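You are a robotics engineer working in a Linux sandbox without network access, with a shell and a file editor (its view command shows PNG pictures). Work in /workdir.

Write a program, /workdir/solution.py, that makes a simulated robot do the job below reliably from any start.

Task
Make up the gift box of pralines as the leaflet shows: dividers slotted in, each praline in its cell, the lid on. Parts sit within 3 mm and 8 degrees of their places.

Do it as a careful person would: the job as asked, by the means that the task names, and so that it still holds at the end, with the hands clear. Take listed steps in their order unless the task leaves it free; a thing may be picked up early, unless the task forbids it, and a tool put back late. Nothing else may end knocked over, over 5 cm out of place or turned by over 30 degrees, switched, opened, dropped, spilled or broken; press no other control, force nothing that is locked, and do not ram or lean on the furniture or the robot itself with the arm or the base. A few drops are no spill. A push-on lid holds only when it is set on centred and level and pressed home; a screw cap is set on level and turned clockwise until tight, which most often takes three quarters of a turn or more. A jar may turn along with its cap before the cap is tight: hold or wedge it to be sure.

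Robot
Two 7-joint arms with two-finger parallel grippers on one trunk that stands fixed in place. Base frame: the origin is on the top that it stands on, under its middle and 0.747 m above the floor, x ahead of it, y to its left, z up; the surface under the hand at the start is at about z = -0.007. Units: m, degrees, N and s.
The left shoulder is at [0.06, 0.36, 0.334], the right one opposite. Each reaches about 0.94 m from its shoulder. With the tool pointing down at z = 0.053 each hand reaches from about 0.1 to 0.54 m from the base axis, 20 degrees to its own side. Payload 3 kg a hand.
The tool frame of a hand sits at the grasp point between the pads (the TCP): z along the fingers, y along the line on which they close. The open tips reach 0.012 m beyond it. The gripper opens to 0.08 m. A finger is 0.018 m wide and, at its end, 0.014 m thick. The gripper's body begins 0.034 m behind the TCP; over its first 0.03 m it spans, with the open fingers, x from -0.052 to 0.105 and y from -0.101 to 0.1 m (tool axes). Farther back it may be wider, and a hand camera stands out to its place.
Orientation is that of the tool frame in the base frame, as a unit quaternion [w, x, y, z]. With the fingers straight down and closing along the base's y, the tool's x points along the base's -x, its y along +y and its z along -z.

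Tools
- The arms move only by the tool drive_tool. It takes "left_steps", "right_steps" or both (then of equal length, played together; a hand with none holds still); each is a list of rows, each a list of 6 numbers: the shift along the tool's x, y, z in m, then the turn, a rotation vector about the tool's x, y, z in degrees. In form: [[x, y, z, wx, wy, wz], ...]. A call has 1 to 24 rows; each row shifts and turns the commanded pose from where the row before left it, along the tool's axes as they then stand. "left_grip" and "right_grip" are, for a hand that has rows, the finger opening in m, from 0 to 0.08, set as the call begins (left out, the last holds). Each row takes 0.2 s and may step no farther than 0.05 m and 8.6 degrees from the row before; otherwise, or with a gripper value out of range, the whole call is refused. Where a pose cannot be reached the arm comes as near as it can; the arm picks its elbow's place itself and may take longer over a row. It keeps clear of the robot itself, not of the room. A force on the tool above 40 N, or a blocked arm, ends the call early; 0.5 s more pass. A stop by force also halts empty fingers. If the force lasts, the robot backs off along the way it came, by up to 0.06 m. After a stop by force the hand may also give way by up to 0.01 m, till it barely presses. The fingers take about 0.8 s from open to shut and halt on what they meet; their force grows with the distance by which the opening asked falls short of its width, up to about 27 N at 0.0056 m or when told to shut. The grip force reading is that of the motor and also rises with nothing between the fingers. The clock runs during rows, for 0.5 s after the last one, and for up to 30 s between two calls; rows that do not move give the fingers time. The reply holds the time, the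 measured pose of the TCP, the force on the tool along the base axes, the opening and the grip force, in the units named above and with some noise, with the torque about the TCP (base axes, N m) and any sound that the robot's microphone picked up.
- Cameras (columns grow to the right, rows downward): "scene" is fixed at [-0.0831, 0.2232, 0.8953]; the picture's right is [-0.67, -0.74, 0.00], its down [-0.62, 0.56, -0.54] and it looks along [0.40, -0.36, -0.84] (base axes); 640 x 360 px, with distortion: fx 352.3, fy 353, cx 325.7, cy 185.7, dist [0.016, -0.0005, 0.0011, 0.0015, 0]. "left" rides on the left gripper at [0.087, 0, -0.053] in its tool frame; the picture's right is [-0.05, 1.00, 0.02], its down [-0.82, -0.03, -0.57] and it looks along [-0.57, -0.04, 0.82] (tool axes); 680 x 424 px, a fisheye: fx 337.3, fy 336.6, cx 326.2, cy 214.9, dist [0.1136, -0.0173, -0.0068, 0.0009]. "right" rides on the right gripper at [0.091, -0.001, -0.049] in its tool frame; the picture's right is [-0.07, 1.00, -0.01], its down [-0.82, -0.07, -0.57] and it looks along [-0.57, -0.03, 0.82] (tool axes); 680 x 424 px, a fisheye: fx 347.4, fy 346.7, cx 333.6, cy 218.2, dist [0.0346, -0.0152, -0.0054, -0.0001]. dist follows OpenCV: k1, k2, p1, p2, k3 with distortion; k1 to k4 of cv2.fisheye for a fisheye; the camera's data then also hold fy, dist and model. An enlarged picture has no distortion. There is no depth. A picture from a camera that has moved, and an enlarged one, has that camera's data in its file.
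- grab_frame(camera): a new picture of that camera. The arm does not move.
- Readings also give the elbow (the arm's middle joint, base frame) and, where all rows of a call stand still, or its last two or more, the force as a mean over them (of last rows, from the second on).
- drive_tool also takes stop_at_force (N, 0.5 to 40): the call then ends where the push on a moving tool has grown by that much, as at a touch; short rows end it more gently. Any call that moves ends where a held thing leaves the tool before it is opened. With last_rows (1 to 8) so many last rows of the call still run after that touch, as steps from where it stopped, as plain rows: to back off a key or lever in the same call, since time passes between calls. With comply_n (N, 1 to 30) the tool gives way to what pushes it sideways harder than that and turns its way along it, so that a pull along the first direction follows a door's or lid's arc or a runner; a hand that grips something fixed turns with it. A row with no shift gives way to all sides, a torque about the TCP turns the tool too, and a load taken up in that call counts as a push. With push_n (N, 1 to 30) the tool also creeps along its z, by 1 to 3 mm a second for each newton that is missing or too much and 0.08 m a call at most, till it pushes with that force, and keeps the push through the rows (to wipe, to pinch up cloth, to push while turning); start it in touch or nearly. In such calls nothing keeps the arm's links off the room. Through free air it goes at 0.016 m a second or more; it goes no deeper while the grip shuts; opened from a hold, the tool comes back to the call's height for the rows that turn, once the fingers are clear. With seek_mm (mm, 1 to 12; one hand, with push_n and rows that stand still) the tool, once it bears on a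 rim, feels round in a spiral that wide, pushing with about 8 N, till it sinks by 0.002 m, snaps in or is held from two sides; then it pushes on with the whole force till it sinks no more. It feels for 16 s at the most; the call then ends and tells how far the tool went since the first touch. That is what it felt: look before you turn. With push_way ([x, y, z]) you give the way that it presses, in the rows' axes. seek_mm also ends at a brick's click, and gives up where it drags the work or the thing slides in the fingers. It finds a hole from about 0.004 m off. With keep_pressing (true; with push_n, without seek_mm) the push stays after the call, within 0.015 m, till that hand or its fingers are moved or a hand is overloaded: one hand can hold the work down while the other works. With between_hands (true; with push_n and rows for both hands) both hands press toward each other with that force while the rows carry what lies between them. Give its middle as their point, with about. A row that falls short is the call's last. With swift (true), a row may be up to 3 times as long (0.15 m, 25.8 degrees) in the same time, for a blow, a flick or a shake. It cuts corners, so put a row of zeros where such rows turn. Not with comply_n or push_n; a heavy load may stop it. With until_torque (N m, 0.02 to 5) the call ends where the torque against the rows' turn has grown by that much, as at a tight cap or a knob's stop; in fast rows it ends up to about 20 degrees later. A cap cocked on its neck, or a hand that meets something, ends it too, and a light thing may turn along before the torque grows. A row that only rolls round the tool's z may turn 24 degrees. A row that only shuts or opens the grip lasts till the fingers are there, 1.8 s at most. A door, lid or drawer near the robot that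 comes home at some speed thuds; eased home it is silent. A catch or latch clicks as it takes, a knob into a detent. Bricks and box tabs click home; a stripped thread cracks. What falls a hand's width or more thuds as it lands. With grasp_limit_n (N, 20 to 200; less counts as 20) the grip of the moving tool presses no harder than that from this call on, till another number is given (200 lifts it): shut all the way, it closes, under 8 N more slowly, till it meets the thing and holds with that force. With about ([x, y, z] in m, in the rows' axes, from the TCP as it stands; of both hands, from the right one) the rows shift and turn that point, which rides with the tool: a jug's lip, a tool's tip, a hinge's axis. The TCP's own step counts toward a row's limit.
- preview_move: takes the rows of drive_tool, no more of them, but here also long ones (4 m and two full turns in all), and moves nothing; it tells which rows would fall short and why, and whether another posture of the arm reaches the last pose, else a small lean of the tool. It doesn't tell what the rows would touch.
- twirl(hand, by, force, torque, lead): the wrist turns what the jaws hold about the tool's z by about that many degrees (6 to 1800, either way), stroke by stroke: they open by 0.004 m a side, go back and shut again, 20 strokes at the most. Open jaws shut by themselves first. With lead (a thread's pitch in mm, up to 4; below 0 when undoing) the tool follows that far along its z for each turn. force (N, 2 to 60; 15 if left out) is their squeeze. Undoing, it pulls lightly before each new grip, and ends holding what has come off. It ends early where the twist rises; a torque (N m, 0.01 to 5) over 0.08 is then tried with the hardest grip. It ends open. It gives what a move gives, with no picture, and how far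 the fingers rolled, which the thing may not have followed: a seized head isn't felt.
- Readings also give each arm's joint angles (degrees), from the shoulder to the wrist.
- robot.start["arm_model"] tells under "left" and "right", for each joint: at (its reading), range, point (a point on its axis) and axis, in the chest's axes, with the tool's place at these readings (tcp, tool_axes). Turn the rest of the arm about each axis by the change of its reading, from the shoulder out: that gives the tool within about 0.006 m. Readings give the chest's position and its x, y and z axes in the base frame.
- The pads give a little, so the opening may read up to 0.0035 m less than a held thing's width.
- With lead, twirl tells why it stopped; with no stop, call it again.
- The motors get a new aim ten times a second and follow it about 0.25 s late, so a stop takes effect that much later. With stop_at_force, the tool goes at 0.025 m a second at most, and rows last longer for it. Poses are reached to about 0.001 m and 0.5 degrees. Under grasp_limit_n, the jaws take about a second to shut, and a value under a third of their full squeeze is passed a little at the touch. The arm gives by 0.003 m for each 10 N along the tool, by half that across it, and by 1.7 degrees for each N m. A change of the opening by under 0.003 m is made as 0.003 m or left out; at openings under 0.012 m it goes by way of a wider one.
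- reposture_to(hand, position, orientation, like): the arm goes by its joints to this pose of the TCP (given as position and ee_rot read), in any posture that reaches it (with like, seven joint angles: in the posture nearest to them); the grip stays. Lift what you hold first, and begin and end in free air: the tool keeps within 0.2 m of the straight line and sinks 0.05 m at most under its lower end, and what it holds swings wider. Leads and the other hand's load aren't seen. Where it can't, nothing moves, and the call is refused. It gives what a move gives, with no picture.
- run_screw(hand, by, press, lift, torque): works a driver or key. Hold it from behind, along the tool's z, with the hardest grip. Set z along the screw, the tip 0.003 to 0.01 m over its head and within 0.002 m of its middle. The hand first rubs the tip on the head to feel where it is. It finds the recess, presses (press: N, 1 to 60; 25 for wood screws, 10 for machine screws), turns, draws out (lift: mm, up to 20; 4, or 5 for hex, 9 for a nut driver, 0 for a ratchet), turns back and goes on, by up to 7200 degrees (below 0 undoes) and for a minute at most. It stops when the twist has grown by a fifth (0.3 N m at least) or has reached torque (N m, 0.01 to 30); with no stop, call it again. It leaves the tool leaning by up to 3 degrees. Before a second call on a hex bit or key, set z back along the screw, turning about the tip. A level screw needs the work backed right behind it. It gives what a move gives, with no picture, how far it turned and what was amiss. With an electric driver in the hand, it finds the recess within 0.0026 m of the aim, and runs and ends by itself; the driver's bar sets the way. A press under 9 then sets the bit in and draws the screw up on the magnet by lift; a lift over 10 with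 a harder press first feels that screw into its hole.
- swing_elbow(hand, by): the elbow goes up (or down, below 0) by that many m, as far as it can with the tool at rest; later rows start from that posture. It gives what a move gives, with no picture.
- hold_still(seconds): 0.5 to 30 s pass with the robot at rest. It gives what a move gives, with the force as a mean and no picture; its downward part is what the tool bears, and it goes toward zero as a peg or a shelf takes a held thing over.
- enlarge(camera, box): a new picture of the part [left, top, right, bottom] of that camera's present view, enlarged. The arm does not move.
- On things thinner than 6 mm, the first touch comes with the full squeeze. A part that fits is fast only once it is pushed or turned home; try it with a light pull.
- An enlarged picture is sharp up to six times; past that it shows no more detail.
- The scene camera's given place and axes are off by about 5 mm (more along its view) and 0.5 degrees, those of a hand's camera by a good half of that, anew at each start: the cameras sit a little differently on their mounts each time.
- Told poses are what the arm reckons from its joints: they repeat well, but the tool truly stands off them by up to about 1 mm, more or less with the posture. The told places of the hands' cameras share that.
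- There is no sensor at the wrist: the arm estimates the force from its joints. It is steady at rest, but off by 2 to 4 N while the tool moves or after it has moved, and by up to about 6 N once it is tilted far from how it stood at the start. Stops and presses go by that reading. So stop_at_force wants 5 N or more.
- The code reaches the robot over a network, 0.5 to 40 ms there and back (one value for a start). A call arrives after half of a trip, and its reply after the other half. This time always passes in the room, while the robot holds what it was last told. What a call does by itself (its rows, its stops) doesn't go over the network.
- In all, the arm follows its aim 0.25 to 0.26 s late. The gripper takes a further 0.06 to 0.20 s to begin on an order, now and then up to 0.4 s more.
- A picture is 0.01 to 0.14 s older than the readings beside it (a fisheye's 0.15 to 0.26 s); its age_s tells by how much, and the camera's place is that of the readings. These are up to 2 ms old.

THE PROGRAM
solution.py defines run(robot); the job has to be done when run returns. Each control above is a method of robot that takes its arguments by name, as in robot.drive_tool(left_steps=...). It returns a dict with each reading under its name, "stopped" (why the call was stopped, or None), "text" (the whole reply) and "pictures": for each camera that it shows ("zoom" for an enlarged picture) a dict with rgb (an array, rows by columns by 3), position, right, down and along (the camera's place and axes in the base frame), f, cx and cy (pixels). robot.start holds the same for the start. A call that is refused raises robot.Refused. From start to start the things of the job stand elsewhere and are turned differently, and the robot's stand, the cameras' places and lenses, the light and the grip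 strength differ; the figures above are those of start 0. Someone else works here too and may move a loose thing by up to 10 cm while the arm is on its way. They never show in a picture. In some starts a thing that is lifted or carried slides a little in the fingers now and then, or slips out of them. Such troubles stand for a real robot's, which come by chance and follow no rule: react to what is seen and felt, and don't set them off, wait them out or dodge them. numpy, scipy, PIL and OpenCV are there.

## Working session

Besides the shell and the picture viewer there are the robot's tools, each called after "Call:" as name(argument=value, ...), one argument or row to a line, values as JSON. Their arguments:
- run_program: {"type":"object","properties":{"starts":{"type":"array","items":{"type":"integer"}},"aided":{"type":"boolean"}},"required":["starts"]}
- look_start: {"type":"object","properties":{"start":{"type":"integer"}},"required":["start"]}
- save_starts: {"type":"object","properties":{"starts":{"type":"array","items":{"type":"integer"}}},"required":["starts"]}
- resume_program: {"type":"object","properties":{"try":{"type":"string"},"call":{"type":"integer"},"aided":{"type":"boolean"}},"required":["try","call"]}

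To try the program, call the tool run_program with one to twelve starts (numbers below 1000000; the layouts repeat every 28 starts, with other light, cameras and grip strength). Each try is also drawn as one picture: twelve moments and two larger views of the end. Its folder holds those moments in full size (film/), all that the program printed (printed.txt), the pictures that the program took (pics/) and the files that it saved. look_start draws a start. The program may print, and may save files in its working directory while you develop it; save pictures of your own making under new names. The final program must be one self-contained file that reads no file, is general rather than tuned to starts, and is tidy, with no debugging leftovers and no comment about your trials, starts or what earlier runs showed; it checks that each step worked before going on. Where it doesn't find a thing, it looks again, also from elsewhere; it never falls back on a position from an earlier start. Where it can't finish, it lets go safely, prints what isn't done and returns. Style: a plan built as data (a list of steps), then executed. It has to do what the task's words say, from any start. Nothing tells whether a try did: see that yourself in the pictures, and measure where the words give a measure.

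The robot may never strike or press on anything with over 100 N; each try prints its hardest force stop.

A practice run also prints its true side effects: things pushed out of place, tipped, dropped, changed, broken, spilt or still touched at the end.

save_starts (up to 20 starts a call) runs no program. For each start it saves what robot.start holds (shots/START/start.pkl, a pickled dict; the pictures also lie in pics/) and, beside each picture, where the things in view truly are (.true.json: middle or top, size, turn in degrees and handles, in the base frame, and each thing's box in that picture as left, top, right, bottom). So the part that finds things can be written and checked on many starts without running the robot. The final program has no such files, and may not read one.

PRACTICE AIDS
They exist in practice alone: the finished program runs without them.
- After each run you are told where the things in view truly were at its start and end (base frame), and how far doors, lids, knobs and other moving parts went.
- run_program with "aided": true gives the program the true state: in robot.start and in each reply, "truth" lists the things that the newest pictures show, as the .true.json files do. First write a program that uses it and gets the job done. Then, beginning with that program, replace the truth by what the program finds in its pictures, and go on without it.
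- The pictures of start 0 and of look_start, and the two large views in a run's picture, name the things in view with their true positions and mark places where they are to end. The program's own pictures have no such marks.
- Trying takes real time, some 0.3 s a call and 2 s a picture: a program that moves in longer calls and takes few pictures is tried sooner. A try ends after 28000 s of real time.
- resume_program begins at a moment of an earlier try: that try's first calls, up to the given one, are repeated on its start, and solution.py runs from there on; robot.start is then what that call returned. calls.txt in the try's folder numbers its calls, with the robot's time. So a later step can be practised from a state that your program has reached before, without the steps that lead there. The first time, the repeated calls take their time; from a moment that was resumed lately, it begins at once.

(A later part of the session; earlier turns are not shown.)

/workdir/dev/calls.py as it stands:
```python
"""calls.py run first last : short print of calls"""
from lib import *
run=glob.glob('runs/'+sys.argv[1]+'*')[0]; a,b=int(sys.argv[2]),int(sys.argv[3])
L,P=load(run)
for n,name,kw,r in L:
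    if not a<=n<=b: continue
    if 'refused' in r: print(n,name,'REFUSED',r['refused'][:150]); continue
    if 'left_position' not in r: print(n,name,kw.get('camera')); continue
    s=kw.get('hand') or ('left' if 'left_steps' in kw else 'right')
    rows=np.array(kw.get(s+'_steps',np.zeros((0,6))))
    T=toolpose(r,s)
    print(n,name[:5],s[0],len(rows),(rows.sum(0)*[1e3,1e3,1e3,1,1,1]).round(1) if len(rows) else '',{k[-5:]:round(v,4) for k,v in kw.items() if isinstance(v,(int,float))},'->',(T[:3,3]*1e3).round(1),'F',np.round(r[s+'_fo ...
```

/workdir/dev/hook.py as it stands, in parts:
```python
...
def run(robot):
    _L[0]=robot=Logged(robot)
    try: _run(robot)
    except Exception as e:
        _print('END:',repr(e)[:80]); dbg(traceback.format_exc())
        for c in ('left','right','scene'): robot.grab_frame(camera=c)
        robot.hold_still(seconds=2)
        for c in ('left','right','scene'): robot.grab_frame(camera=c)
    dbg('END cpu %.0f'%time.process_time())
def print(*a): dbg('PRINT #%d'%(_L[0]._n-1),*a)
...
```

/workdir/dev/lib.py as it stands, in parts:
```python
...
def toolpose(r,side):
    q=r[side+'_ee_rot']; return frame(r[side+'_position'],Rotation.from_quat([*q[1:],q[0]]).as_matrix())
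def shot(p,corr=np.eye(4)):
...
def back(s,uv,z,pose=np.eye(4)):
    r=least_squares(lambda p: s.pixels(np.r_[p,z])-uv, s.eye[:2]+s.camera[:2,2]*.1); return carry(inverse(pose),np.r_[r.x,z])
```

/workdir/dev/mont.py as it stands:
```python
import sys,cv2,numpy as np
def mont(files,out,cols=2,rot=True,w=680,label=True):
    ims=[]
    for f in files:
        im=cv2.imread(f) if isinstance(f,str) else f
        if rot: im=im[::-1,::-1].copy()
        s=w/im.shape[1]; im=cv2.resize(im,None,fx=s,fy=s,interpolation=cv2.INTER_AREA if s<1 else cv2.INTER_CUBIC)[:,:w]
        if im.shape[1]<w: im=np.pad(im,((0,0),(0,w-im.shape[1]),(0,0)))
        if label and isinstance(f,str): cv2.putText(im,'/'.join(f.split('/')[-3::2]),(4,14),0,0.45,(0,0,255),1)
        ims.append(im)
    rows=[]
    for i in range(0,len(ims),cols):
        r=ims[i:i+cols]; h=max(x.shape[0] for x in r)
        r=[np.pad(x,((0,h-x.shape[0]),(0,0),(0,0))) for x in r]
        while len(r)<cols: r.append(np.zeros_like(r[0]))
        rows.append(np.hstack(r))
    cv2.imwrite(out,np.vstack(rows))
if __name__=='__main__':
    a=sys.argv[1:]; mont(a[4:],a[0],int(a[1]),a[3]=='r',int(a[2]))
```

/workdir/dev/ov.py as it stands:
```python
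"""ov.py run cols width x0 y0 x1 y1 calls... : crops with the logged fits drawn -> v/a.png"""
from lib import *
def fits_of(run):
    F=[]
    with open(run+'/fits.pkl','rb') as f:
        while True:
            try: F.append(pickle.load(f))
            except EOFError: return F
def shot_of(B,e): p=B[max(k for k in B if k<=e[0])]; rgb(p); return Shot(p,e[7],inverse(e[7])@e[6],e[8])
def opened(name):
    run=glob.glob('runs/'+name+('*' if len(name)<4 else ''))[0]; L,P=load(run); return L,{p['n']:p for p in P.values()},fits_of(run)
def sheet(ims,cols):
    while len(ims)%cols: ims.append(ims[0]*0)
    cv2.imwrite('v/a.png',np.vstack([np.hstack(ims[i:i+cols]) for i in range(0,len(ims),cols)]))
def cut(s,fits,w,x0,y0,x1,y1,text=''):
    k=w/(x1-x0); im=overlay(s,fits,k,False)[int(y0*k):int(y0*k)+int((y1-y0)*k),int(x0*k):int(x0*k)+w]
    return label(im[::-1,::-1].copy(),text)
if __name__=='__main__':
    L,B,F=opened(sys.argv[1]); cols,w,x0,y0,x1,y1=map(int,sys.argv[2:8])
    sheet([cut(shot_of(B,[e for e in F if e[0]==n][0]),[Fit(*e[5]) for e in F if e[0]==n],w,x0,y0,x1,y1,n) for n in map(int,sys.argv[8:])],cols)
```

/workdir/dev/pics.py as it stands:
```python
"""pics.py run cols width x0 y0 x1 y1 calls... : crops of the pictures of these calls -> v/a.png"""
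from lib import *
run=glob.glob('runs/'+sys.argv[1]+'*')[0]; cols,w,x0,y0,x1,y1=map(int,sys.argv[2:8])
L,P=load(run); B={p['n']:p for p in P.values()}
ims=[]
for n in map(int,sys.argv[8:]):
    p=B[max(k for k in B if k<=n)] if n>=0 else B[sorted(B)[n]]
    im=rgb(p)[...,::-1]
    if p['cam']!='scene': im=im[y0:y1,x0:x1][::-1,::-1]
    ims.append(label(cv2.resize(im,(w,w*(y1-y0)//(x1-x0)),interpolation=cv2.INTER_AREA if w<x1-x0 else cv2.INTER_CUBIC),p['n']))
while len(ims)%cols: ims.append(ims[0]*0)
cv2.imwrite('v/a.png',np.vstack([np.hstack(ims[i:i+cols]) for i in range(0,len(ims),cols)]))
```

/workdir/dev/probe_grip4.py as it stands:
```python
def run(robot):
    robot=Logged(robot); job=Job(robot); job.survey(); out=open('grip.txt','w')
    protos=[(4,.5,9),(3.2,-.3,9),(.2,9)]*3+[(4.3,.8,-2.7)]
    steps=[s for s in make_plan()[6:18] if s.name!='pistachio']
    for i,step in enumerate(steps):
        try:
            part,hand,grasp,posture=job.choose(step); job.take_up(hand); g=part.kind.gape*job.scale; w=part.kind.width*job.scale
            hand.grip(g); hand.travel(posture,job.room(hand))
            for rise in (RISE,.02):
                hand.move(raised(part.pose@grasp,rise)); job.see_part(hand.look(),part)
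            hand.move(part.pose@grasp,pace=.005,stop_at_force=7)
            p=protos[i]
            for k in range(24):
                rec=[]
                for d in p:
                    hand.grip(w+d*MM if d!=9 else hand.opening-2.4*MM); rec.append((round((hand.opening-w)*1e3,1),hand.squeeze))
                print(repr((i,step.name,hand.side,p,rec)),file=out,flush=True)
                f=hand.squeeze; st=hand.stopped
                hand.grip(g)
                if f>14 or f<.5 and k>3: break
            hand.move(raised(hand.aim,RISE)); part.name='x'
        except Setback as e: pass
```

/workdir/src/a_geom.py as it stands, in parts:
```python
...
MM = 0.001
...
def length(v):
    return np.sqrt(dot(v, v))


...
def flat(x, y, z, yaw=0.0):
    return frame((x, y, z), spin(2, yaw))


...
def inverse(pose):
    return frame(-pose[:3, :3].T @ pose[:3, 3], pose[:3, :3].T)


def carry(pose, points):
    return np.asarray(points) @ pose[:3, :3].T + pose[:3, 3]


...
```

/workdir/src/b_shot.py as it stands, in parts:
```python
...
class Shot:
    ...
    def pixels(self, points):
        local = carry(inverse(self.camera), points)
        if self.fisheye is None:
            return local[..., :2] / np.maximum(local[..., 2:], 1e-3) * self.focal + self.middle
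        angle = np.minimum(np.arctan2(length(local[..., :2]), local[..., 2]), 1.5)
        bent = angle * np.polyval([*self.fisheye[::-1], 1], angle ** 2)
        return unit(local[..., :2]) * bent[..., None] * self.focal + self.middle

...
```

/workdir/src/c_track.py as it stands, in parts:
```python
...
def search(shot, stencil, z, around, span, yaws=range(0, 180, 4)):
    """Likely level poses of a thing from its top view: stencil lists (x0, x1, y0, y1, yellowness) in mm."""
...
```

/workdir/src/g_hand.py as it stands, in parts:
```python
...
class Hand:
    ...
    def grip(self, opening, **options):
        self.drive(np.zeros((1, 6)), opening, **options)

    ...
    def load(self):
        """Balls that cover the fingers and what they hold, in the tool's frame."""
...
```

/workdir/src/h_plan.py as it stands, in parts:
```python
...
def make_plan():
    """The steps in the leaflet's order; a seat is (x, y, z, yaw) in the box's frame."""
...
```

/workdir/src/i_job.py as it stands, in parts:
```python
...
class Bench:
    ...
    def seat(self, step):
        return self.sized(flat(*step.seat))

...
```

Call:
run_program(
  starts=[5,9,1],
  aided=true,
)

```text
start 5: the program ran to its end; ended at 832 s after 778 calls; force stops 0; side effects: pb praline2 broken; pb praline5 broken; picture: runs/029_start5/film.png
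truly, at the start (base frame, m): long praline box middle [0.308, -0.118, 0.003], turned -137.0 degrees; long gold divider middle [0.233, 0.187, 0.009], turned -57.0 degrees; short gold divider middle [0.126, 0.213, 0.008], turned -57.0 degrees; short gold divider middle [0.148, 0.179, 0.008], turned -57.0 degrees; short gold divider middle [0.17, 0.146, 0.008], turned -57.0 degrees; short gold divider middle [0.192, 0.113, 0.008], turned -57.0 degrees; short gold divider middle [0.214, 0.079, 0.008], turned -57.0 degrees; dark praline middle [0.33, -0.42, 0.011], turned 135.0 degrees; white praline middle [0.418, -0.506, 0.011], turned 94.0 degrees; cherry praline middle [0.427, -0.37, 0.011], turned 163.0 degrees; pistachio praline middle [0.394, -0.296, 0.011], turned -20.0 degrees; milk praline middle [0.363, -0.5, 0.011], turned -117.0 degrees; orange praline middle [0.482, -0.361, 0.011], turned 34.0 degrees; dark praline middle [0.46, -0.307, 0.011], turned -51.0 degrees; white praline middle [0.469, -0.469, 0.011], turned -34.0 degrees; cherry praline middle [0.402, -0.413, 0.011], turned 53.0 degrees
truly, at the end (base frame, m): long praline box middle [0.308, -0.118, 0.003], turned -137.0 degrees; long gold divider middle [0.233, 0.187, 0.009], turned -57.0 degrees; short gold divider middle [0.126, 0.213, 0.008], turned -57.0 degrees; short gold divider middle [0.148, 0.179, 0.008], turned -57.0 degrees; short gold divider middle [0.17, 0.146, 0.008], turned -57.0 degrees; short gold divider middle [0.192, 0.113, 0.008], turned -57.0 degrees; short gold divider middle [0.214, 0.079, 0.008], turned -57.0 degrees; dark praline middle [0.331, -0.42, 0.011], turned 136.0 degrees; white praline middle [0.431, -0.464, 0.011], turned 95.0 degrees; cherry praline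 middle [0.428, -0.37, 0.011], turned 163.0 degrees; pistachio praline middle [0.394, -0.296, 0.011], turned -20.0 degrees; milk praline middle [0.363, -0.5, 0.011], turned -117.0 degrees; orange praline middle [0.482, -0.361, 0.011], turned 34.0 degrees; dark praline middle [0.46, -0.307, 0.011], turned -51.0 degrees; white praline middle [0.469, -0.469, 0.011], turned -33.0 degrees; cherry praline middle [0.402, -0.413, 0.011], turned 53.0 degrees

start 9: the program ran to its end; ended at 760 s after 721 calls; force stops 0; side effects: pb praline4 broken; pb praline5 broken; pb praline8 broken; picture: runs/029_start9/film.png
truly, at the start (base frame, m): long praline box middle [0.282, 0.018, 0.002], turned -170.0 degrees; long gold divider middle [0.328, 0.24, 0.007], turned -84.0 degrees; short gold divider middle [0.249, 0.31, 0.007], turned -84.0 degrees; short gold divider middle [0.253, 0.272, 0.007], turned -84.0 degrees; short gold divider middle [0.256, 0.233, 0.007], turned -84.0 degrees; short gold divider middle [0.26, 0.195, 0.007], turned -84.0 degrees; short gold divider middle [0.264, 0.157, 0.007], turned -84.0 degrees; dark praline middle [0.234, -0.144, 0.01], turned 165.0 degrees; white praline middle [0.344, -0.272, 0.01], turned 165.0 degrees; cherry praline middle [0.245, -0.328, 0.01], turned -41.0 degrees; pistachio praline middle [0.343, -0.324, 0.01], turned -162.0 degrees; milk praline middle [0.288, -0.32, 0.01], turned 61.0 degrees; orange praline middle [0.242, -0.277, 0.01], turned 104.0 degrees; dark praline middle [0.335, -0.147, 0.01], turned 96.0 degrees; white praline middle [0.283, -0.256, 0.01], turned 32.0 degrees; cherry praline middle [0.321, -0.231, 0.01], turned 16.0 degrees
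truly, at the end (base frame, m): long praline box middle [0.282, 0.018, 0.002], turned -170.0 degrees; long gold divider middle [0.328, 0.24, 0.007], turned -84.0 degrees; short gold divider middle [0.249, 0.31, 0.007], turned -84.0 degrees; short gold divider middle [0.253, 0.272, 0.007], turned -84.0 degrees; short gold divider middle [0.256, 0.233, 0.007], turned -84.0 degrees; short gold divider middle [0.26, 0.195, 0.007], turned -84.0 degrees; short gold divider middle [0.264, 0.157, 0.007], turned -84.0 degrees; dark praline middle [0.234, -0.144, 0.01], turned 164.0 degrees; white praline middle [0.344, -0.271, 0.01], turned 164.0 degrees; cherry praline middle [0.245, -0.329, 0.01], turned -41.0 degrees; pistachio praline middle [0.343, -0.325, 0.01], turned -162.0 degrees; milk praline middle [0.289, -0.32, 0.01], turned 61.0 degrees; orange praline middle [0.243, -0.277, 0.01], turned 104.0 degrees; dark praline middle [0.336, -0.147, 0.01], turned 98.0 degrees; white praline middle [0.282, -0.255, 0.01], turned 32.0 degrees; cherry praline middle [0.322, -0.232, 0.01], turned 18.0 degrees

start 1: the program ran to its end; ended at 1161 s after 1061 calls; force stops 0; side effects: none; picture: runs/029_start1/film.png
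truly, at the start (base frame, m): long praline box middle [0.322, 0.211, 0.007], turned -14.0 degrees; long gold divider middle [0.369, 0.438, 0.013], turned -117.0 degrees; short gold divider middle [0.341, 0.537, 0.013], turned -117.0 degrees; short gold divider middle [0.323, 0.504, 0.013], turned -117.0 degrees; short gold divider middle [0.306, 0.47, 0.013], turned -117.0 degrees; short gold divider middle [0.289, 0.437, 0.013], turned -117.0 degrees; short gold divider middle [0.272, 0.403, 0.013], turned -117.0 degrees; dark praline middle [0.156, -0.102, 0.016], turned 83.0 degrees; white praline middle [0.134, -0.193, 0.016], turned 57.0 degrees; cherry praline middle [0.295, -0.208, 0.016], turned -122.0 degrees; pistachio praline middle [0.161, -0.164, 0.016], turned -88.0 degrees; milk praline middle [0.208, -0.147, 0.016], turned -120.0 degrees; orange praline middle [0.296, -0.073, 0.016], turned 118.0 degrees; dark praline middle [0.199, -0.191, 0.016], turned -96.0 degrees; white praline middle [0.241, -0.098, 0.016], turned 61.0 degrees; cherry praline middle [0.236, -0.039, 0.016], turned 101.0 degrees
truly, at the end (base frame, m): long praline box middle [0.322, 0.211, 0.007], turned -14.0 degrees; short gold divider middle [0.289, 0.437, 0.013], turned -117.0 degrees; short gold divider middle [0.272, 0.403, 0.013], turned -117.0 degrees; dark praline middle [0.156, -0.103, 0.016], turned 83.0 degrees; white praline middle [0.134, -0.194, 0.016], turned 59.0 degrees; cherry praline middle [0.295, -0.208, 0.016], turned -122.0 degrees; pistachio praline middle [0.161, -0.164, 0.016], turned -88.0 degrees; milk praline middle [0.208, -0.146, 0.016], turned -119.0 degrees; orange praline middle [0.296, -0.073, 0.016], turned 117.0 degrees; dark praline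 middle [0.199, -0.19, 0.016], turned -98.0 degrees; white praline middle [0.241, -0.097, 0.016], turned 61.0 degrees; cherry praline middle [0.237, -0.039, 0.016], turned 101.0 degrees; pistachio praline middle [0.296, -0.121, 0.016], turned 116.0 degrees; milk praline middle [0.256, -0.183, 0.016], turned -172.0 degrees; orange praline middle [0.177, -0.063, 0.016], turned -44.0 degrees; blue box lid middle [0.546, 0.496, 0.026], turned 59.0 degrees
```

```bash
cd /workdir; cat > dev/grips.py <<'E'
import sys,collections,numpy as np,glob
for f in glob.glob(f'runs/{sys.argv[1]}_start*/grip.txt'):
    R=[eval(l.replace('np.float64','')) for l in open(f)]
    print(f)
    for key in sorted(dict.fromkeys(r[:4] for r in R),key=lambda k:k[3]):
        rs=np.array([r[4][-1] for r in R if r[:4]==key]); pre=np.array([r[4][-2] for r in R if r[:4]==key])
        print(' ',key[1][:3],key[2][0],key[3],'n',len(rs),'pre',pre[:,0].min(),pre[:,0].max(),pre[:,1].max(),'o',np.percentile(rs[:,0],[0,50,100]).round(1),'F',np.percentile(rs[:,1],[0,50,100]).round(0))
E
python dev/grips.py 029 | head -c 4000
```

```text
runs/029_start1/grip.txt
  dar l (0.2, 9) n 24 pre -0.1 0.1 0.2 o [-2.2 -2.2 -2. ] F [4. 4. 5.]
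  che l (0.2, 9) n 24 pre -0.1 0.2 0.1 o [-2.2 -2.2 -1.8] F [3. 4. 5.]
  mil l (0.2, 9) n 24 pre -0.1 0.2 0.1 o [-2.2 -2.  -1.8] F [3. 4. 5.]
  whi l (3.2, -0.3, 9) n 24 pre -0.5 -0.1 0.2 o [-2.3 -2.2 -2.2] F [4. 4. 5.]
  che r (3.2, -0.3, 9) n 24 pre -0.6 0.2 0.6 o [-2.2 -1.8 -1.8] F [4. 4. 6.]
  ora r (3.2, -0.3, 9) n 24 pre -0.1 0.2 0.3 o [-2.2 -2.2 -2. ] F [3. 4. 4.]
  whi r (4, 0.5, 9) n 24 pre 0.1 1.1 0.3 o [-2.  -1.8 -1.5] F [2. 4. 4.]
  dar l (4, 0.5, 9) n 24 pre 0.1 1.1 0.2 o [-2.  -1.8 -1.5] F [1. 3. 4.]
  ora l (4, 0.5, 9) n 24 pre 0.1 1.1 0.1 o [-2.  -1.8 -1.5] F [2. 4. 5.]
  mil l (4.3, 0.8, -2.7) n 24 pre 0.7 1.1 0.2 o [-2.2 -2.2 -2.2] F [4. 4. 5.]
runs/029_start5/grip.txt
  dar r (0.2, 9) n 24 pre 0.3 0.6 0.1 o [-1.7 -1.7 -1.5] F [2. 3. 4.]
  che r (0.2, 9) n 24 pre -0.0 0.6 0.2 o [-2.  -1.7 -1.5] F [3. 3. 4.]
  mil r (0.2, 9) n 24 pre -0.3 -0.0 0.2 o [-2. -2. -2.] F [2. 3. 4.]
  whi r (3.2, -0.3, 9) n 5 pre -0.6 -0.6 0.1 o [-3.5 -3.5 -3.5] F [0. 0. 0.]
  che r (3.2, -0.3, 9) n 1 pre -0.6 -0.6 0.1 o [-6.7 -6.7 -6.7] F [19. 19. 19.]
  ora r (3.2, -0.3, 9) n 5 pre -0.3 -0.3 0.5 o [-3.2 -3.2  7.2] F [0. 0. 0.]
  whi r (4, 0.5, 9) n 24 pre -0.0 0.6 0.2 o [-1.7 -1.5 -1.5] F [3. 3. 4.]
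  dar r (4, 0.5, 9) n 24 pre 0.3 0.3 0.1 o [-1.7 -1.7 -1.7] F [3. 3. 4.]
  ora r (4, 0.5, 9) n 24 pre 0.3 0.6 0.2 o [-1.7 -1.5 -1.5] F [3. 3. 4.]
  mil r (4.3, 0.8, -2.7) n 24 pre 0.9 1.2 0.1 o [-2.  -2.  -1.7] F [3. 3. 4.]
runs/029_start9/grip.txt
  dar l (0.2, 9) n 24 pre 0.4 0.4 0.2 o [-1.8 -1.8 -1.5] F [3. 3. 4.]
  che l (0.2, 9) n 24 pre -0.2 0.4 0.2 o [-2.2 -1.8 -1.8] F [3. 4. 4.]
  mil l (0.2, 9) n 5 pre -0.2 -0.2 0.3 o [-3.1 -3.1 -3.1] F [0. 0. 0.]
  whi l (3.2, -0.3, 9) n 24 pre -0.6 0.1 0.6 o [-3.1 -2.6 -1.8] F [0. 2. 5.]
  che l (3.2, -0.3, 9) n 4 pre -0.6 0.1 0.1 o [-6.  -2.  -1.8] F [ 4.  4. 23.]
  ora l (3.2, -0.3, 9) n 24 pre -0.9 0.1 1.0 o [-3.4 -2.8 -2.8] F [1. 1. 3.]
  whi l (4, 0.5, 9) n 24 pre 0.4 0.7 0.3 o [-1.5 -1.5 -1.5] F [3. 3. 4.]
  dar l (4, 0.5, 9) n 24 pre 0.4 0.7 0.1 o [-1.5 -1.5 -1.2] F [3. 4. 4.]
  ora l (4, 0.5, 9) n 5 pre 0.4 0.4 0.2 o [-2.8 -2.8 -2.8] F [0. 0. 0.]
  mil l (4.3, 0.8, -2.7) n 3 pre 0.4 1.0 0.1 o [-6.  -1.8 -1.8] F [ 3.  4. 23.]
```

```bash
cd /workdir; cat > dev/x.py <<'E'
from lib import *
for s in (5,9):
    run=f'runs/029_start{s}'; L,P=load(run)
    R=[eval(l.replace('np.float64','')) for l in open(run+'/grip.txt')]
    keys=list(dict.fromkeys(r[:4] for r in R)); k=0; tr=None
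    for n,name,kw,r in L:
        if r.get('truth') and name=='grab_frame': tr=r['truth']
        if 'stop_at_force' in kw:
            key=keys[k]; k+=1; p=np.array(r[key[2]+'_position'])
            t=min((t for t in tr if 'praline' in t['name'] and 'box' not in t['name']),key=lambda t:length(np.array(t['centre'])-p))
            rs=[r[4] for r in R if r[:4]==key]
            if len(rs)<24 or min(x[-1][1] for x in rs)<2: print(s,n,key[1:],'near',t['name'][:4],t['centre'][:2],((p-t['centre'])*1e3).round(1),(r['stopped'] or '')[:30],' '.join('%.1f>%.1f/%.0f'%(x[-2][0],*x[-1]) for x in rs[:7 if len(rs)>5 else 2]))
E
python dev/x.py | head -c 3000
```

```text
5 152 ('white', 'right', (3.2, -0.3, 9)) near whit [0.431, -0.465] [-12.1 -41.3  21. ] stopped in row 5 (right hand): -0.6>-3.5/0 -0.6>-3.5/0
5 370 ('cherry', 'right', (3.2, -0.3, 9)) near cher [0.427, -0.37] [ 1.5  0.  14.4]  -0.6>-6.7/19
5 572 ('orange', 'right', (3.2, -0.3, 9)) near oran [0.482, -0.361] [ 0.6  0.6 13.7]  -0.3>7.2/0 -0.3>-3.2/0
9 158 ('white', 'left', (3.2, -0.3, 9)) near whit [0.283, -0.256] [-1.1 -1.  14.3]  -0.2>-2.2/5 0.1>-1.8/4 -0.6>-3.1/1 -0.2>-2.8/1 -0.6>-3.1/2 0.1>-2.5/1 -0.6>-2.8/2
9 447 ('cherry', 'left', (3.2, -0.3, 9)) near cher [0.321, -0.231] [ 0.1  0.7 14.3]  -0.2>-2.2/5 0.1>-1.8/4
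9 553 ('orange', 'left', (4, 0.5, 9)) near dark [0.335, -0.147] [-41.1  -8.   22.3] stopped in row 5 (left hand):  0.4>-2.8/0 0.4>-2.8/0
9 581 ('orange', 'left', (3.2, -0.3, 9)) near oran [0.242, -0.277] [ 1.4  2.8 15.1]  -0.6>-3.4/1 -0.2>-2.8/2 0.1>-2.8/1 -0.6>-3.1/2 -0.2>-2.8/2 -0.9>-3.1/3 -0.2>-2.8/1
9 685 ('milk', 'left', (0.2, 9)) near cher [0.321, -0.231] [-33.4  22.   22.7] stopped in row 5 (left hand):  -0.2>-3.1/0 -0.2>-3.1/0
9 708 ('milk', 'left', (4.3, 0.8, -2.7)) near milk [0.288, -0.32] [ 1.5  2.  14.3]  1.0>-1.8/4 1.0>-1.8/3
```

```bash
cd /workdir; python dev/calls.py 026_start9 147 156 | cut -c1-150; python dev/calls.py 026_start13 199 207 | cut -c1-150; grep -A14 '^#1[89][0-9] pick' runs/026_start13/dbg.txt | cut -c1-130 | head -12; grep -B4 '!! #224' runs/026_start13/dbg.txt | cut -c1-130;  grep -B6 '!! #153' runs/026_start9/dbg.txt | cut -c1-130
```

```text
147 repos r 0  {} -> [278.2 275.2  68.2] F [-0. -1. -0.] o 0.0202  
148 drive r 2 [-2.1 -1.   3.6 -0.   0.   0. ] {} -> [279.5 275.   64.4] F [ 1. -1.  1.] o 0.0202  
149 grab_frame right
150 drive r 3 [-5.6  0.2 23.8 -0.   0.   0. ] {} -> [280.2 275.   39.8] F [-1. -1.  2.] o 0.0202  
151 grab_frame right
152 drive r 5 [-4.  -0.  19.3  0.  -0.  -0. ] {'force': 7} -> [280.  275.1  20. ] F [ 1. -1.  0.] o 0.0202  
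153 drive r 1 [0. 0. 0. 0. 0. 0.] {'_grip': 0.0} -> [279.9 274.8  19.9] F [ 1. -2.  1.] o 0.0128  
154 hold_ r 0  {'conds': 0.5} -> [279.9 275.   19.9] F [ 1. -2.  1.] o 0.0128  
155 drive r 1 [0. 0. 0. 0. 0. 0.] {'_grip': 0.0208} -> [279.8 274.9  20.7] F [ 1. -1.  0.] o 0.0208  
156 drive r 6 [  9.4   0.  -44.    0.    0.    0. ] {} -> [279.7 274.9  65.1] F [0. 1. 1.] o 0.0208  
199 drive l 2 [ 2.6 11.7  8.   0.1 -0.2 -0.1] {} -> [423.1 441.9  70.2] F [ 1. -1. -1.] o 0.0197  
200 grab_frame left
201 drive l 3 [-9.7 -0.2 24.   0.  -0.  -0.1] {} -> [422.7 441.4  44. ] F [0. 0. 0.] o 0.0197  
202 grab_frame left
203 drive l 6 [-7.4  0.3 18.8  0.  -0.  -0. ] {'force': 7} -> [422.7 441.9  23.4] F [0. 1. 2.] o 0.0197  
204 drive l 1 [0. 0. 0. 0. 0. 0.] {'_grip': 0.0} -> [422.7 441.9  23.5] F [1. 1. 2.] o 0.0125  
205 hold_ r 0  {'conds': 0.5} -> [ 397.8 -595.4  360.3] F [ 1. -0. -0.] o 0.0799  
206 drive l 1 [0. 0. 0. 0. 0. 0.] {'_grip': 0.0205} -> [422.6 441.9  23.5] F [0. 1. 2.] o 0.0204  
207 drive l 6 [ 16.9   0.  -41.7   0.    0.    0. ] {} -> [422.4 442.5  68.6] F [-2.  0. -2.] o 0.0204  
#196 pick short divider cpu 26
#196 choose short divider cpu 26
    left [0.3967 0.4465 0.007 ] lean 22 [-79.  32.  66. 143. -46.  57.  16.]
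   #200 see_part p [414.1 443.2  -1. ] yaw -100.07 tilt [-0.31  0.  ] s 0.9692 score 0.83 share 0.86 doubt [0.11 0.1  0.18 0.19 0.
   #202 see_part p [413.9 443.4  -1.2] yaw -100.07 tilt [-0.18  0.1 ] s 0.9692 score 0.84 share 0.76 doubt [0.1  0.09 0.16 0.19 0.
!! #204 pick: the fingers missed the short divider
PRINT #204 short divider: the fingers missed the short divider
#205 recover short divider cpu 27
#208 find_box  cpu 27
   #211 good? find_box p [237.7 142.7  -0.1] yaw 133.22 tilt [ 0.02 -0.04] s 0.9695 score 0.55 share 1.00 doubt [
   #215 find_box p [237.7 143.   -0.6] yaw 132.99 tilt [0.04 0.08] s 0.9695 score 0.81 share 0.87 doubt [0.13 0.03 0.12 0.19 0.12 
   #215 good? find_box p [237.7 143.   -0.6] yaw 132.99 tilt [0.04 0.08] s 0.9695 score 0.81 share 0.87 doubt [0.
#220 pick short divider cpu 30
#220 choose short divider cpu 30
    left [0.2873 0.7    0.007 ] lean 22 [-106.   24.   57.  145.  -66.   47.  -27.]
   #224 see_part p [294.3 698.9   0.2] yaw -122.96 tilt [-0.06  0.01] s 0.9692 score 0.40 share 0.89 doubt [0.5  0.12 0.57 0.25 0.
!! #224 pick: the short divider is not where it was
   #143 verify p [282.8  15.   -2.4] yaw 101.19 tilt [0.11 0.2 ] s 1.0104 score 0.84 share 0.83 doubt [0.53 0.39 0.88 0.48 0.47 0.
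#144 pick short divider cpu 15
#144 choose short divider cpu 15
    right [0.2533 0.272  0.0013] lean 12 [ 18.  79.  72.  88. -65.  72.  93.]
   #149 see_part p [276.  235.9  -5.7] yaw -84.15 tilt [-0.24 -0.25] s 1.0104 score 0.81 share 0.89 doubt [0.09 0.09 0.19 0.18 0.1
   #151 see_part p [275.9 235.9  -5.4] yaw -84.14 tilt [-0.06 -0.16] s 1.0104 score 0.80 share 0.75 doubt [0.09 0.09 0.2  0.2  0.1
!! #153 pick: the fingers missed the short divider
```

```bash
cd /workdir; python dev/pics.py 026_start9 2 600 130 100 530 400 149 151
```

```text
(no output)
```

View /workdir/v/a.png

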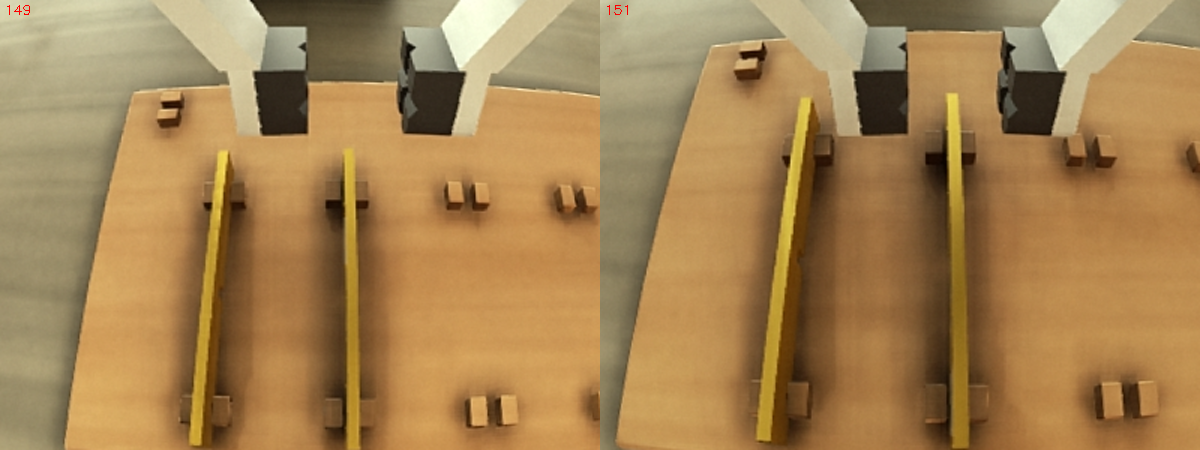

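```bash
cd /workdir; cat > dev/x.py <<'E'
from ov import *
L,B,F=opened('026_start9')
views=[(shot_of(B,e),e[5][0],e[5][1],[.0003,.0003,.0003,.05,.05,.05,0]) for e in F if e[0] in (149,151) and e[1]=='see_part']
# triangulate corners (display coords)
def px(u,v): return np.array([530-u/1.5,400-v/1.5])-.5
for a,b in (((446,182),(1066-600,135)),((462,201),(1085-600,158)),((489,201),(1117-600,158)),((468,397),(1097-600,384)),((516,427),(1158-600,418))):
    r=least_squares(lambda p: np.r_[views[0][0].pixels(carry(views[0][1],p))-px(*a),views[1][0].pixels(carry(views[1][1],p))-px(*b)],[0,0,.01]); print(r.x*1e3/1.0104,r.fun.round(1))
for z in (13.4,):
  for b in ((1066-600,135),(1085-600,158),(1117-600,158),(1097-600,384),(1158-600,418)): print(back(views[1][0],px(*b),views[1][1][2,3]+z*MM,views[1][1])*1e3/1.0104)
print(back(views[1][0],px(1112-600,167),views[1][1][2,3]+7.5*MM,views[1][1])*1e3/1.0104)
E
python dev/x.py | head -c 2500
```

```text
[-6.0773 19.7492 10.8026] [-0.3 -0.1  0.3  0.1]
[-0.2079 15.3792  6.4798] [-0.5 -0.3  0.5  0.2]
[ 7.9357 13.8152  9.2713] [-0.8 -0.4  0.7  0.4]
[ -3.3867 -46.1578   1.3454] [-0.  -0.1  0.   0.1]
[  5.6256 -56.1653  13.3662] [ 0.   0.1 -0.  -0. ]
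[-6.8709 17.6971 13.2213]
[-2.8452 10.1932 13.2415]
[ 6.1693 10.6238 13.2646]
[ -7.7815 -48.2601  13.3039]
[  5.6317 -56.1498  13.3492]
[ 6.9983 11.8582  7.4259]
```

```bash
cd /workdir; python dev/calls.py 026_start9 70 90 | cut -c1-130 | head -c 2200; cat > dev/x.py <<'E'
from lib import *
L,P=load('runs/026_start9')
for n,name,kw,r in L:
    if 78<n<95 and r.get('truth') and name=='grab_frame':
        print(n,[ {k:v for k,v in t.items() if k not in ('box','name')} for t in r['truth'] if 'short' in t['name'] and t['centre'][1]<.12])
print(L[78][3]['text'][-300:])
E
python dev/x.py | head -c 1500;  python dev/pics.py 026_start9 2 640 0 0 680 424 85 90
```

```text
70 drive r 2 [ 5.2  3.5  5.2  0.1 -0.   0.1] {} -> [244.9 154.3  62.2] F [-0. -0.  1.] o 0.0198  
71 grab_frame right
72 drive r 3 [ 1.  -0.5 24.5 -0.   0.  -0.3] {} -> [246.4 154.7  37.8] F [-0. -1.  0.] o 0.0198  
73 grab_frame right
74 drive r 5 [-0.3  0.  19.9  0.  -0.   0.1] {'force': 7} -> [246.2 154.5  18.1] F [-0.  0.  0.] o 0.0198  
75 drive r 1 [0. 0. 0. 0. 0. 0.] {'_grip': 0.0} -> [246.2 154.5  18. ] F [0. 0. 0.] o 0.0026  
76 drive r 6 [  0.   0. -45.   0.   0.   0.] {} -> [245.8 154.9  62.7] F [0. 0. 0.] o 0.0026  
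77 grab_frame right
78 repos r 0  {} -> [238.8 102.5  65.5] F [ 1. -1.  1.] o 0.0 stopped (right hand): the held thing left the tool; the comm 
79 hold_ r 0  {'conds': 0.5} -> [238.8 102.9  65.5] F [ 1. -1.  1.] o 0.0  
80 drive r 4 [ -0.2   0.1 -45.    0.    0.    0. ] {} -> [238.  102.6 110.4] F [ 0. -1.  0.] o 0.0  
81 repos r 0  {} -> [225.3  97.9 215.2] F [ 0. -2.  1.] o 0.0  
82 repos r 0  {} -> [226.2  76.4 267.8] F [-0. -0.  0.] o 0.0  
83 drive r 1 [0. 0. 0. 0. 0. 0.] {'_grip': 0.08} -> [226.2  76.5 267.6] F [-0. -0.  0.] o 0.08  
84 grab_frame right
85 repos r 0  {} -> [226.4 121.5 137.1] F [-1. -0.  1.] o 0.08  
86 drive r 1 [0. 0. 0. 0. 0. 0.] {'_grip': 0.08} -> [226.1 122.6 137. ] F [-1. -1.  1.] o 0.08  
87 grab_frame right
88 drive r 1 [0. 0. 0. 0. 0. 0.] {'_grip': 0.0202} -> [226.1 122.5 137. ] F [-1. -1.  1.] o 0.0198  
89 repos r 0  {} -> [266.2 135.4 126.7] F [-0. -1.  1.] o 0.0198  
90 repos r 0  {} -> [291.  135.4 115.4] F [-2. -2.  0.] o 0.0198  
84 [{'centre': [0.257, 0.107, 0.001], 'size': [0.003, 0.087, 0.013], 'yaw': 96.0, 'tilt': 103, 'foot_top_z': [-0.007, 0.009]}]
87 [{'centre': [0.257, 0.107, 0.001], 'size': [0.003, 0.087, 0.013], 'yaw': 96.0, 'tilt': 103, 'foot_top_z': [-0.007, 0.009]}]
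angles: [-0.4, 50.5, 64.7, 131.3, -69.2, 48.3, -101.4]
right_elbow: [0.3271, -0.2873, 0.508]
chest position: [-0.0002, -0.0001, 0.334]
chest axes: [[1.0, -0.0001, 0.0], [0.0001, 1.0, 0.0], [0.0, 0.0, 1.0]]
stopped (right hand): the held thing left the tool; the commanded pose is now the measured one
```

View /workdir/v/a.png

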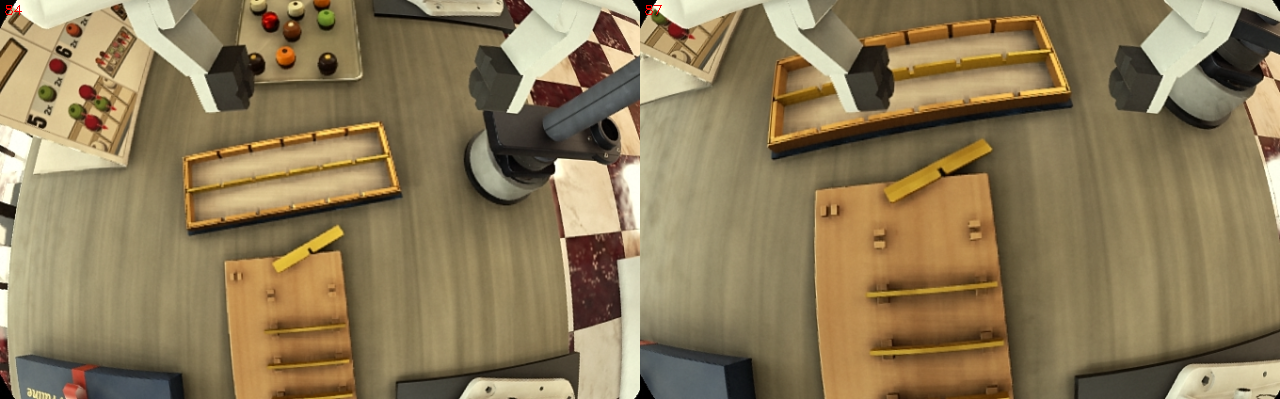

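```bash
cd /workdir
cat > dev/x.py <<'E'
import re,glob,numpy as np
for f in sorted(glob.glob('runs/02[46]*/dbg.txt')):
    name=''; out=[]
    for l in open(f):
        if l[0]=='#' and ' pick ' in l: name=l.split()[2][:4]
        if 'see_held' in l:
            v=np.array(re.search(r'\[(.*)\]',l).group(1).split(),float); s=float(l.split()[-1])
            if s<.6 or np.abs(v[[0,2,4]]).max()>1.5: out.append('%s %s %s %.2f'%(l.split()[0],name,v[[0,2,4]],s))
    print(f,len(out),'; '.join(out[:9]))
E
python dev/x.py | head -c 2500; for a in "13 398" "9 313" "18 479"; do set -- $a; grep -B2 "^!! #$2" runs/026_start$1/dbg.txt | cut -c1-110|head -2; done
```

```text
runs/024_start13/dbg.txt 0 
runs/024_start27/dbg.txt 14 #86 shor [-1.3  0.4 -0.5] 0.52; #88 shor [-1.5  0.7 -0.6] 0.50; #110 shor [-1.   0.2 -0.1] 0.48; #112 shor [-1.2  0.5 -0.3] 0.50; #136 shor [-0.7  0.9 -0.4] 0.50; #138 shor [-1.   1.2 -0.5] 0.48; #201 shor [-1.6  0.6 -0.1] 0.57; #279 dark [-0.4  0.3 -0.1] 0.59; #303 dark [-0.1  0.6 -0.1] 0.50
runs/024_start3/dbg.txt 5 #77 long [-0.5 -0.6 -0.2] 0.54; #85 long [-0.7 -1.3 -0.7] 0.54; #87 long [-0.8 -1.4 -1.1] 0.57; #117 shor [-0.8  1.  -0.4] 0.47; #119 shor [-1.   1.1 -0.4] 0.50
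runs/024_start5/dbg.txt 7 #62 long [ 0.8  0.6 -0.2] 0.59; #95 shor [-0.6  0.5 -0.4] 0.50; #97 shor [-0.8  0.8 -0.5] 0.52; #125 shor [-0.9  1.2 -0.6] 0.48; #127 shor [-1.1  1.4 -0.7] 0.48; #157 shor [-0.2  0.1 -0.5] 0.54; #159 shor [-0.4  0.5 -0.6] 0.52
runs/026_start13/dbg.txt 10 #345 dark [ 0.1 -0.2 -0.1] 0.53; #355 dark [ 0.4 -0.5 -0.1] 0.52; #357 dark [ 0.5 -0.8 -0.1] 0.51; #379 dark [ 0.8 -0.5  0.1] 0.55; #383 dark [ 1.1 -0.8  0.1] 0.57; #385 dark [ 1.2 -0.8  0.1] 0.55; #477 cher [-0.9  0.4 -0.1] 0.52; #581 oran [-2.   0.  -0.2] 0.66; #583 oran [-2.4  0.3 -0.4] 0.72
runs/026_start18/dbg.txt 35 #88 long [-0.2  0.3 -0.1] 0.59; #115 shor [-1.3  0.6 -0.5] 0.52; #117 shor [-1.3  0.6 -0.6] 0.45; #135 shor [ 0.4 -0.   0.3] 0.58; #139 shor [ 0.4 -0.   0.3] 0.50; #141 shor [ 0.4 -0.   0.3] 0.51; #159 shor [ 0.5  0.1 -0.1] 0.50; #163 shor [ 1.7  0.5 -0. ] 0.47; #165 shor [0.9 0.4 0. ] 0.44
runs/026_start5/dbg.txt 36 #50 long [ 0.2 -0.  -0.3] 0.55; #84 shor [-1.8  1.2 -0.4] 0.51; #86 shor [-2.1  1.6 -0.6] 0.49; #113 shor [ 0.6  1.1 -0.4] 0.53; #115 shor [ 0.2  1.5 -0.5] 0.49; #145 shor [-0.9  1.7 -0.5] 0.60; #147 shor [-1.2  2.  -0.6] 0.50; #174 shor [-1.9  0.6 -0.1] 0.47; #176 shor [-2.2  0.9 -0.3] 0.45
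runs/026_start9/dbg.txt 7 #305 whit [-1.7  0.8 -0.5] 0.75; #342 dark [1.3 0.1 0.1] 0.58; #345 dark [ 1.4 -0.4  0.1] 0.54; #347 dark [ 1.5 -0.5  0.1] 0.58; #366 dark [-0.3 -0.3 -0.1] 0.53; #369 dark [-0.1 -0.4 -0. ] 0.50; #371 dark [-0.1 -0.4  0. ] 0.55
    left [ 0.2365 -0.0725  0.0039] lean 12 [-59. -29. 131. 135.  26.  40. -49.]
   #398 see_part p [245.8 -80.9   4.2] yaw 0.00 tilt [ 0.01 -0.01] s 0.9692 score 0.15 share 1.00 doubt [0.35 
    left [ 0.2335 -0.1431 -0.0016] lean -0 [  6.  53.  65. 125. -67.  51. -26.]
   #313 see_part p [ 232.9 -166.5   -0.9] yaw -0.00 tilt [-0.   -0.07] s 1.0104 score 0.40 share 1.00 doubt [0
    left [ 0.4683 -0.2325 -0.0029] lean -0 [49. 50.  8. 83. -8. 47. 20.]
   #479 see_part p [ 472.5 -225.5   -2.9] yaw -0.00 tilt [0.02 0.02] s 1.0273 score 0.14 share 1.00 doubt [0.6
```

```bash
cd /workdir; python dev/ov.py 026_start5 4 320 230 60 440 400 50 86 115 176
```

```text
(no output)
```

View /workdir/v/a.png

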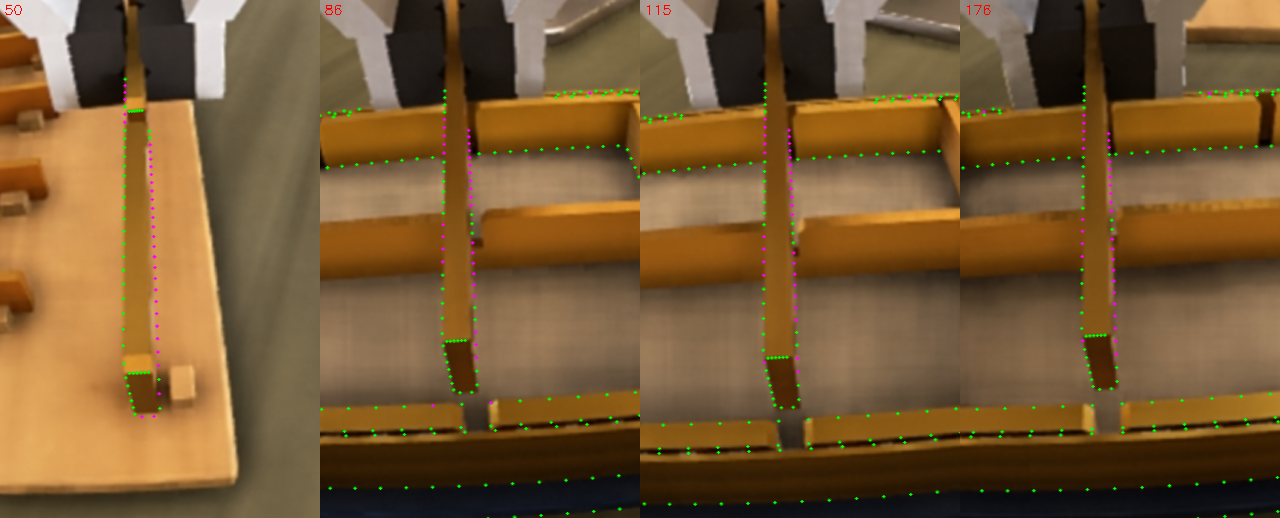

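```bash
cd /workdir; cat > dev/judge.py <<'E'
"""judge.py run : last true place of every part relative to the box (aided runs)"""
from lib import *
for run in sorted(glob.glob('runs/'+sys.argv[1]+'*')):
    L,P=load(run); last={}; s=None
    plan=make_plan()
    for n,name,kw,r in L:
        tr=r.get('truth') or []
        b=[t for t in tr if 'praline box' in t['name']]
        if b: box=b[0]; s=max(box['size'])/.2612
        if not tr or s is None: continue
        B=flat(*box['centre'][:2],box['centre'][2]-box['size'][2]/2,box['yaw'])
        if not b and not any('lid' in t['name'] for t in tr): continue
        for t in tr:
            p=carry(inverse(B),t['centre'])
            for k,st in enumerate(plan):
                if st.name.split()[0] in t['name'] and t is not box and 'praline box' not in t['name'] and (b or st.name=='lid'):
                    d=p-np.array(st.seat[:3])*s-[0,0,t['size'][2]/2]
                    if length(d[:2])<.019: last[k]=(n,d*1e3,t.get('tilt',0),(t['yaw']-box['yaw']+45)%90-45)
    print(run[5:],'scale %.3f'%s,[l.split()[1] for l in open(run+'/dbg.txt') if l.startswith('scale')],' '.join((plan[k].name[:2]+('%.1f'%length(last[k][1][:2])+('z%.0f'%last[k][1][2] if abs(last[k][1][2])>1.4 or k==18 else '')+('t%d'%last[k][2] if last[k][2] else '') if k in last else ':NONE')) for k in range(19)))
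E
python dev/judge.py 026 | head -c 2500
```

```text
026_start13 scale 0.972 ['0.9692'] lo0.0 sh:NONE sh1.3 sh1.0 sh0.1 sh0.2 wh2.8 wh1.5 da0.5 da0.9 pi:NONE pi2.6 ch1.6 ch0.7 or0.8 or:NONE mi1.5 mi:NONE li:NONE
026_start18 scale 1.026 ['1.0273'] lo1.0 sh:NONE sh0.4 sh1.0 sh1.1 sh1.0 wh3.8 wh4.3 da1.7 da3.7 pi2.9 pi5.3 ch0.8 ch3.2 or3.0 or:NONE mi:NONE mi0.4 li:NONE
026_start5 scale 1.049 ['1.0479'] lo0.0 sh1.2 sh0.2 sh0.0 sh1.2 sh0.7 wh3.3 wh4.7 da2.7 da0.8 pi2.4 pi3.4 ch:NONE ch2.5 or:NONE or5.6 mi0.6 mi:NONE li:NONE
026_start9 scale 1.015 ['1.0104'] lo0.0 sh:NONE sh:NONE sh0.0 sh0.3 sh:NONE wh3.8 wh4.0 da1.9 da2.6 pi:NONE pi1.2 ch1.8 ch2.1 or3.0 or:NONE mi1.5 mi:NONE li:NONE
```

```bash
cd /workdir; cat > dev/x.py <<'E'
from lib import *
for run in sorted(glob.glob('runs/026*'))[1:]:
    L,P=load(run); obs={}; plan=make_plan()
    for n,name,kw,r in L:
        tr=r.get('truth') or []
        b=[t for t in tr if 'praline box' in t['name']]
        if not b: continue
        box=b[0]; s=max(box['size'])/.2612
        B=flat(*box['centre'][:2],box['centre'][2]-box['size'][2]/2,box['yaw'])
        for t in tr:
            p=carry(inverse(B),t['centre'])
            for k,st in enumerate(plan):
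                if 6<=k<18 and st.name in t['name']:
                    d=p-np.array(st.seat[:3])*s-[0,0,t['size'][2]/2]
                    if length(d[:2])<.019 and d[2]<.03: obs.setdefault(k,[]).append((n,*(d*1e3).round(1)))
    print(run)
    for k in sorted(obs):
        o=obs[k]; keep=[o[0]]+[b for a,b in zip(o,o[1:]) if np.abs(np.subtract(a,b)[1:]).max()>1.3]
        print('  ',plan[k].name[:3],(np.array(plan[k].seat[:2])*1e3).round(),' '.join('#%d(%.1f %.1f %.0f)'%x for x in keep))
E
python dev/x.py | head -c 3000
```

```text
runs/026_start18
   whi [60. 20.] #283(3.3 2.9 19) #285(1.4 1.8 0) #406(2.7 1.7 0)
   whi [-60. -20.] #258(1.6 -0.6 21) #260(3.6 -1.5 2) #261(3.6 -1.5 0) #406(4.3 -0.5 0)
   dar [100.  20.] #348(-0.5 -1.1 18) #350(0.5 -1.1 0)
   dar [-100.  -20.] #319(0.6 -0.8 18) #321(0.5 0.2 0) #406(1.2 3.0 0)
   pis [-20.  20.] #403(1.5 -1.5 20) #405(1.4 -0.5 1)
   pis [ 20. -20.] #377(1.5 1.6 19) #379(2.5 1.7 0)
   che [20. 20.] #462(1.7 1.3 19) #464(0.8 0.2 0)
   che [-20. -20.] #434(2.3 -2.1 20) #436(2.3 -1.1 0)
   ora [-100.   20.] #560(2.9 -1.0 20) #562(2.9 -1.0 0)
   mil [ 60. -20.] #631(-0.8 -1.4 19) #633(-0.8 -1.4 0)
runs/026_start5
   whi [60. 20.] #275(1.6 -1.6 20) #277(2.4 -2.2 -0) #594(2.7 -3.4 -0)
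   whi [-60. -20.] #250(2.5 3.3 21) #252(2.5 3.3 2) #253(3.2 4.0 -0)
   dar [100.  20.] #320(0.0 -0.9 20) #322(0.0 -0.9 -0)
   dar [-100.  -20.] #297(-0.7 0.1 19) #299(0.1 -0.5 -0)
   pis [-20.  20.] #412(-1.9 1.5 -0)
   pis [ 20. -20.] #342(1.1 -0.9 20) #344(1.9 -1.5 1)
   che [-20. -20.] #458(-1.8 2.4 19) #460(-1.8 2.4 -0)
   ora [100. -20.] #541(-2.7 -1.6 19) #543(-3.3 -2.4 -0)
   mil [-60.  20.] #614(-0.5 1.2 19) #616(0.2 0.5 -0)
runs/026_start9
   whi [60. 20.] #304(-1.3 -2.3 20) #306(-2.3 -2.1 1)
   whi [-60. -20.] #281(-1.6 -2.2 20) #283(-2.5 -2.0 -0)
   dar [100.  20.] #370(-0.8 -0.1 18) #372(-0.8 -0.1 -0)
   dar [-100.  -20.] #346(-0.0 1.3 18) #348(-1.0 1.5 -0)
   pis [ 20. -20.] #393(-1.0 -0.8 18) #395(0.0 -1.0 -0)
   che [20. 20.] #477(-0.4 -1.7 21) #479(0.6 -1.9 2) #480(0.6 -1.9 -0)
   che [-20. -20.] #443(-0.8 1.0 18) #445(-0.8 1.0 -0)
   ora [-100.   20.] #532(-1.0 -2.4 19) #534(-1.0 -2.4 -0)
   mil [-60.  20.] #579(-1.4 -0.0 17) #581(-1.2 0.9 -0)
```

```bash
cd /workdir; grep -E '^   #(250|275|297|342|458|541|614|246|293) see_held' runs/026_start5/dbg.txt; python dev/ov.py 026_start5 4 320 270 50 400 190 240 246 250 253 297 342 458 541
```

```text
   #246 see_held [-1.9 -0.1  0.7  0.  -0.4  0. ] score 0.59
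   #293 see_held [ 0.3 -0.4  0.4  0.  -0.1  0. ] score 0.51Traceback (most recent call last):
  File "/workdir/dev/ov.py", line 20, in <module>
    sheet([cut(shot_of(B,[e for e in F if e[0]==n][0]),[Fit(*e[5]) for e in F if e[0]==n],w,x0,y0,x1,y1,n) for n in map(int,sys.argv[8:])],cols)
                         ~~~~~~~~~~~~~~~~~~~~~~~~~^^^
IndexError: list index out of range
```

View /workdir/v/a.png

```text
The path /workdir/v/a.png does not exist. Please provide a valid path.
```

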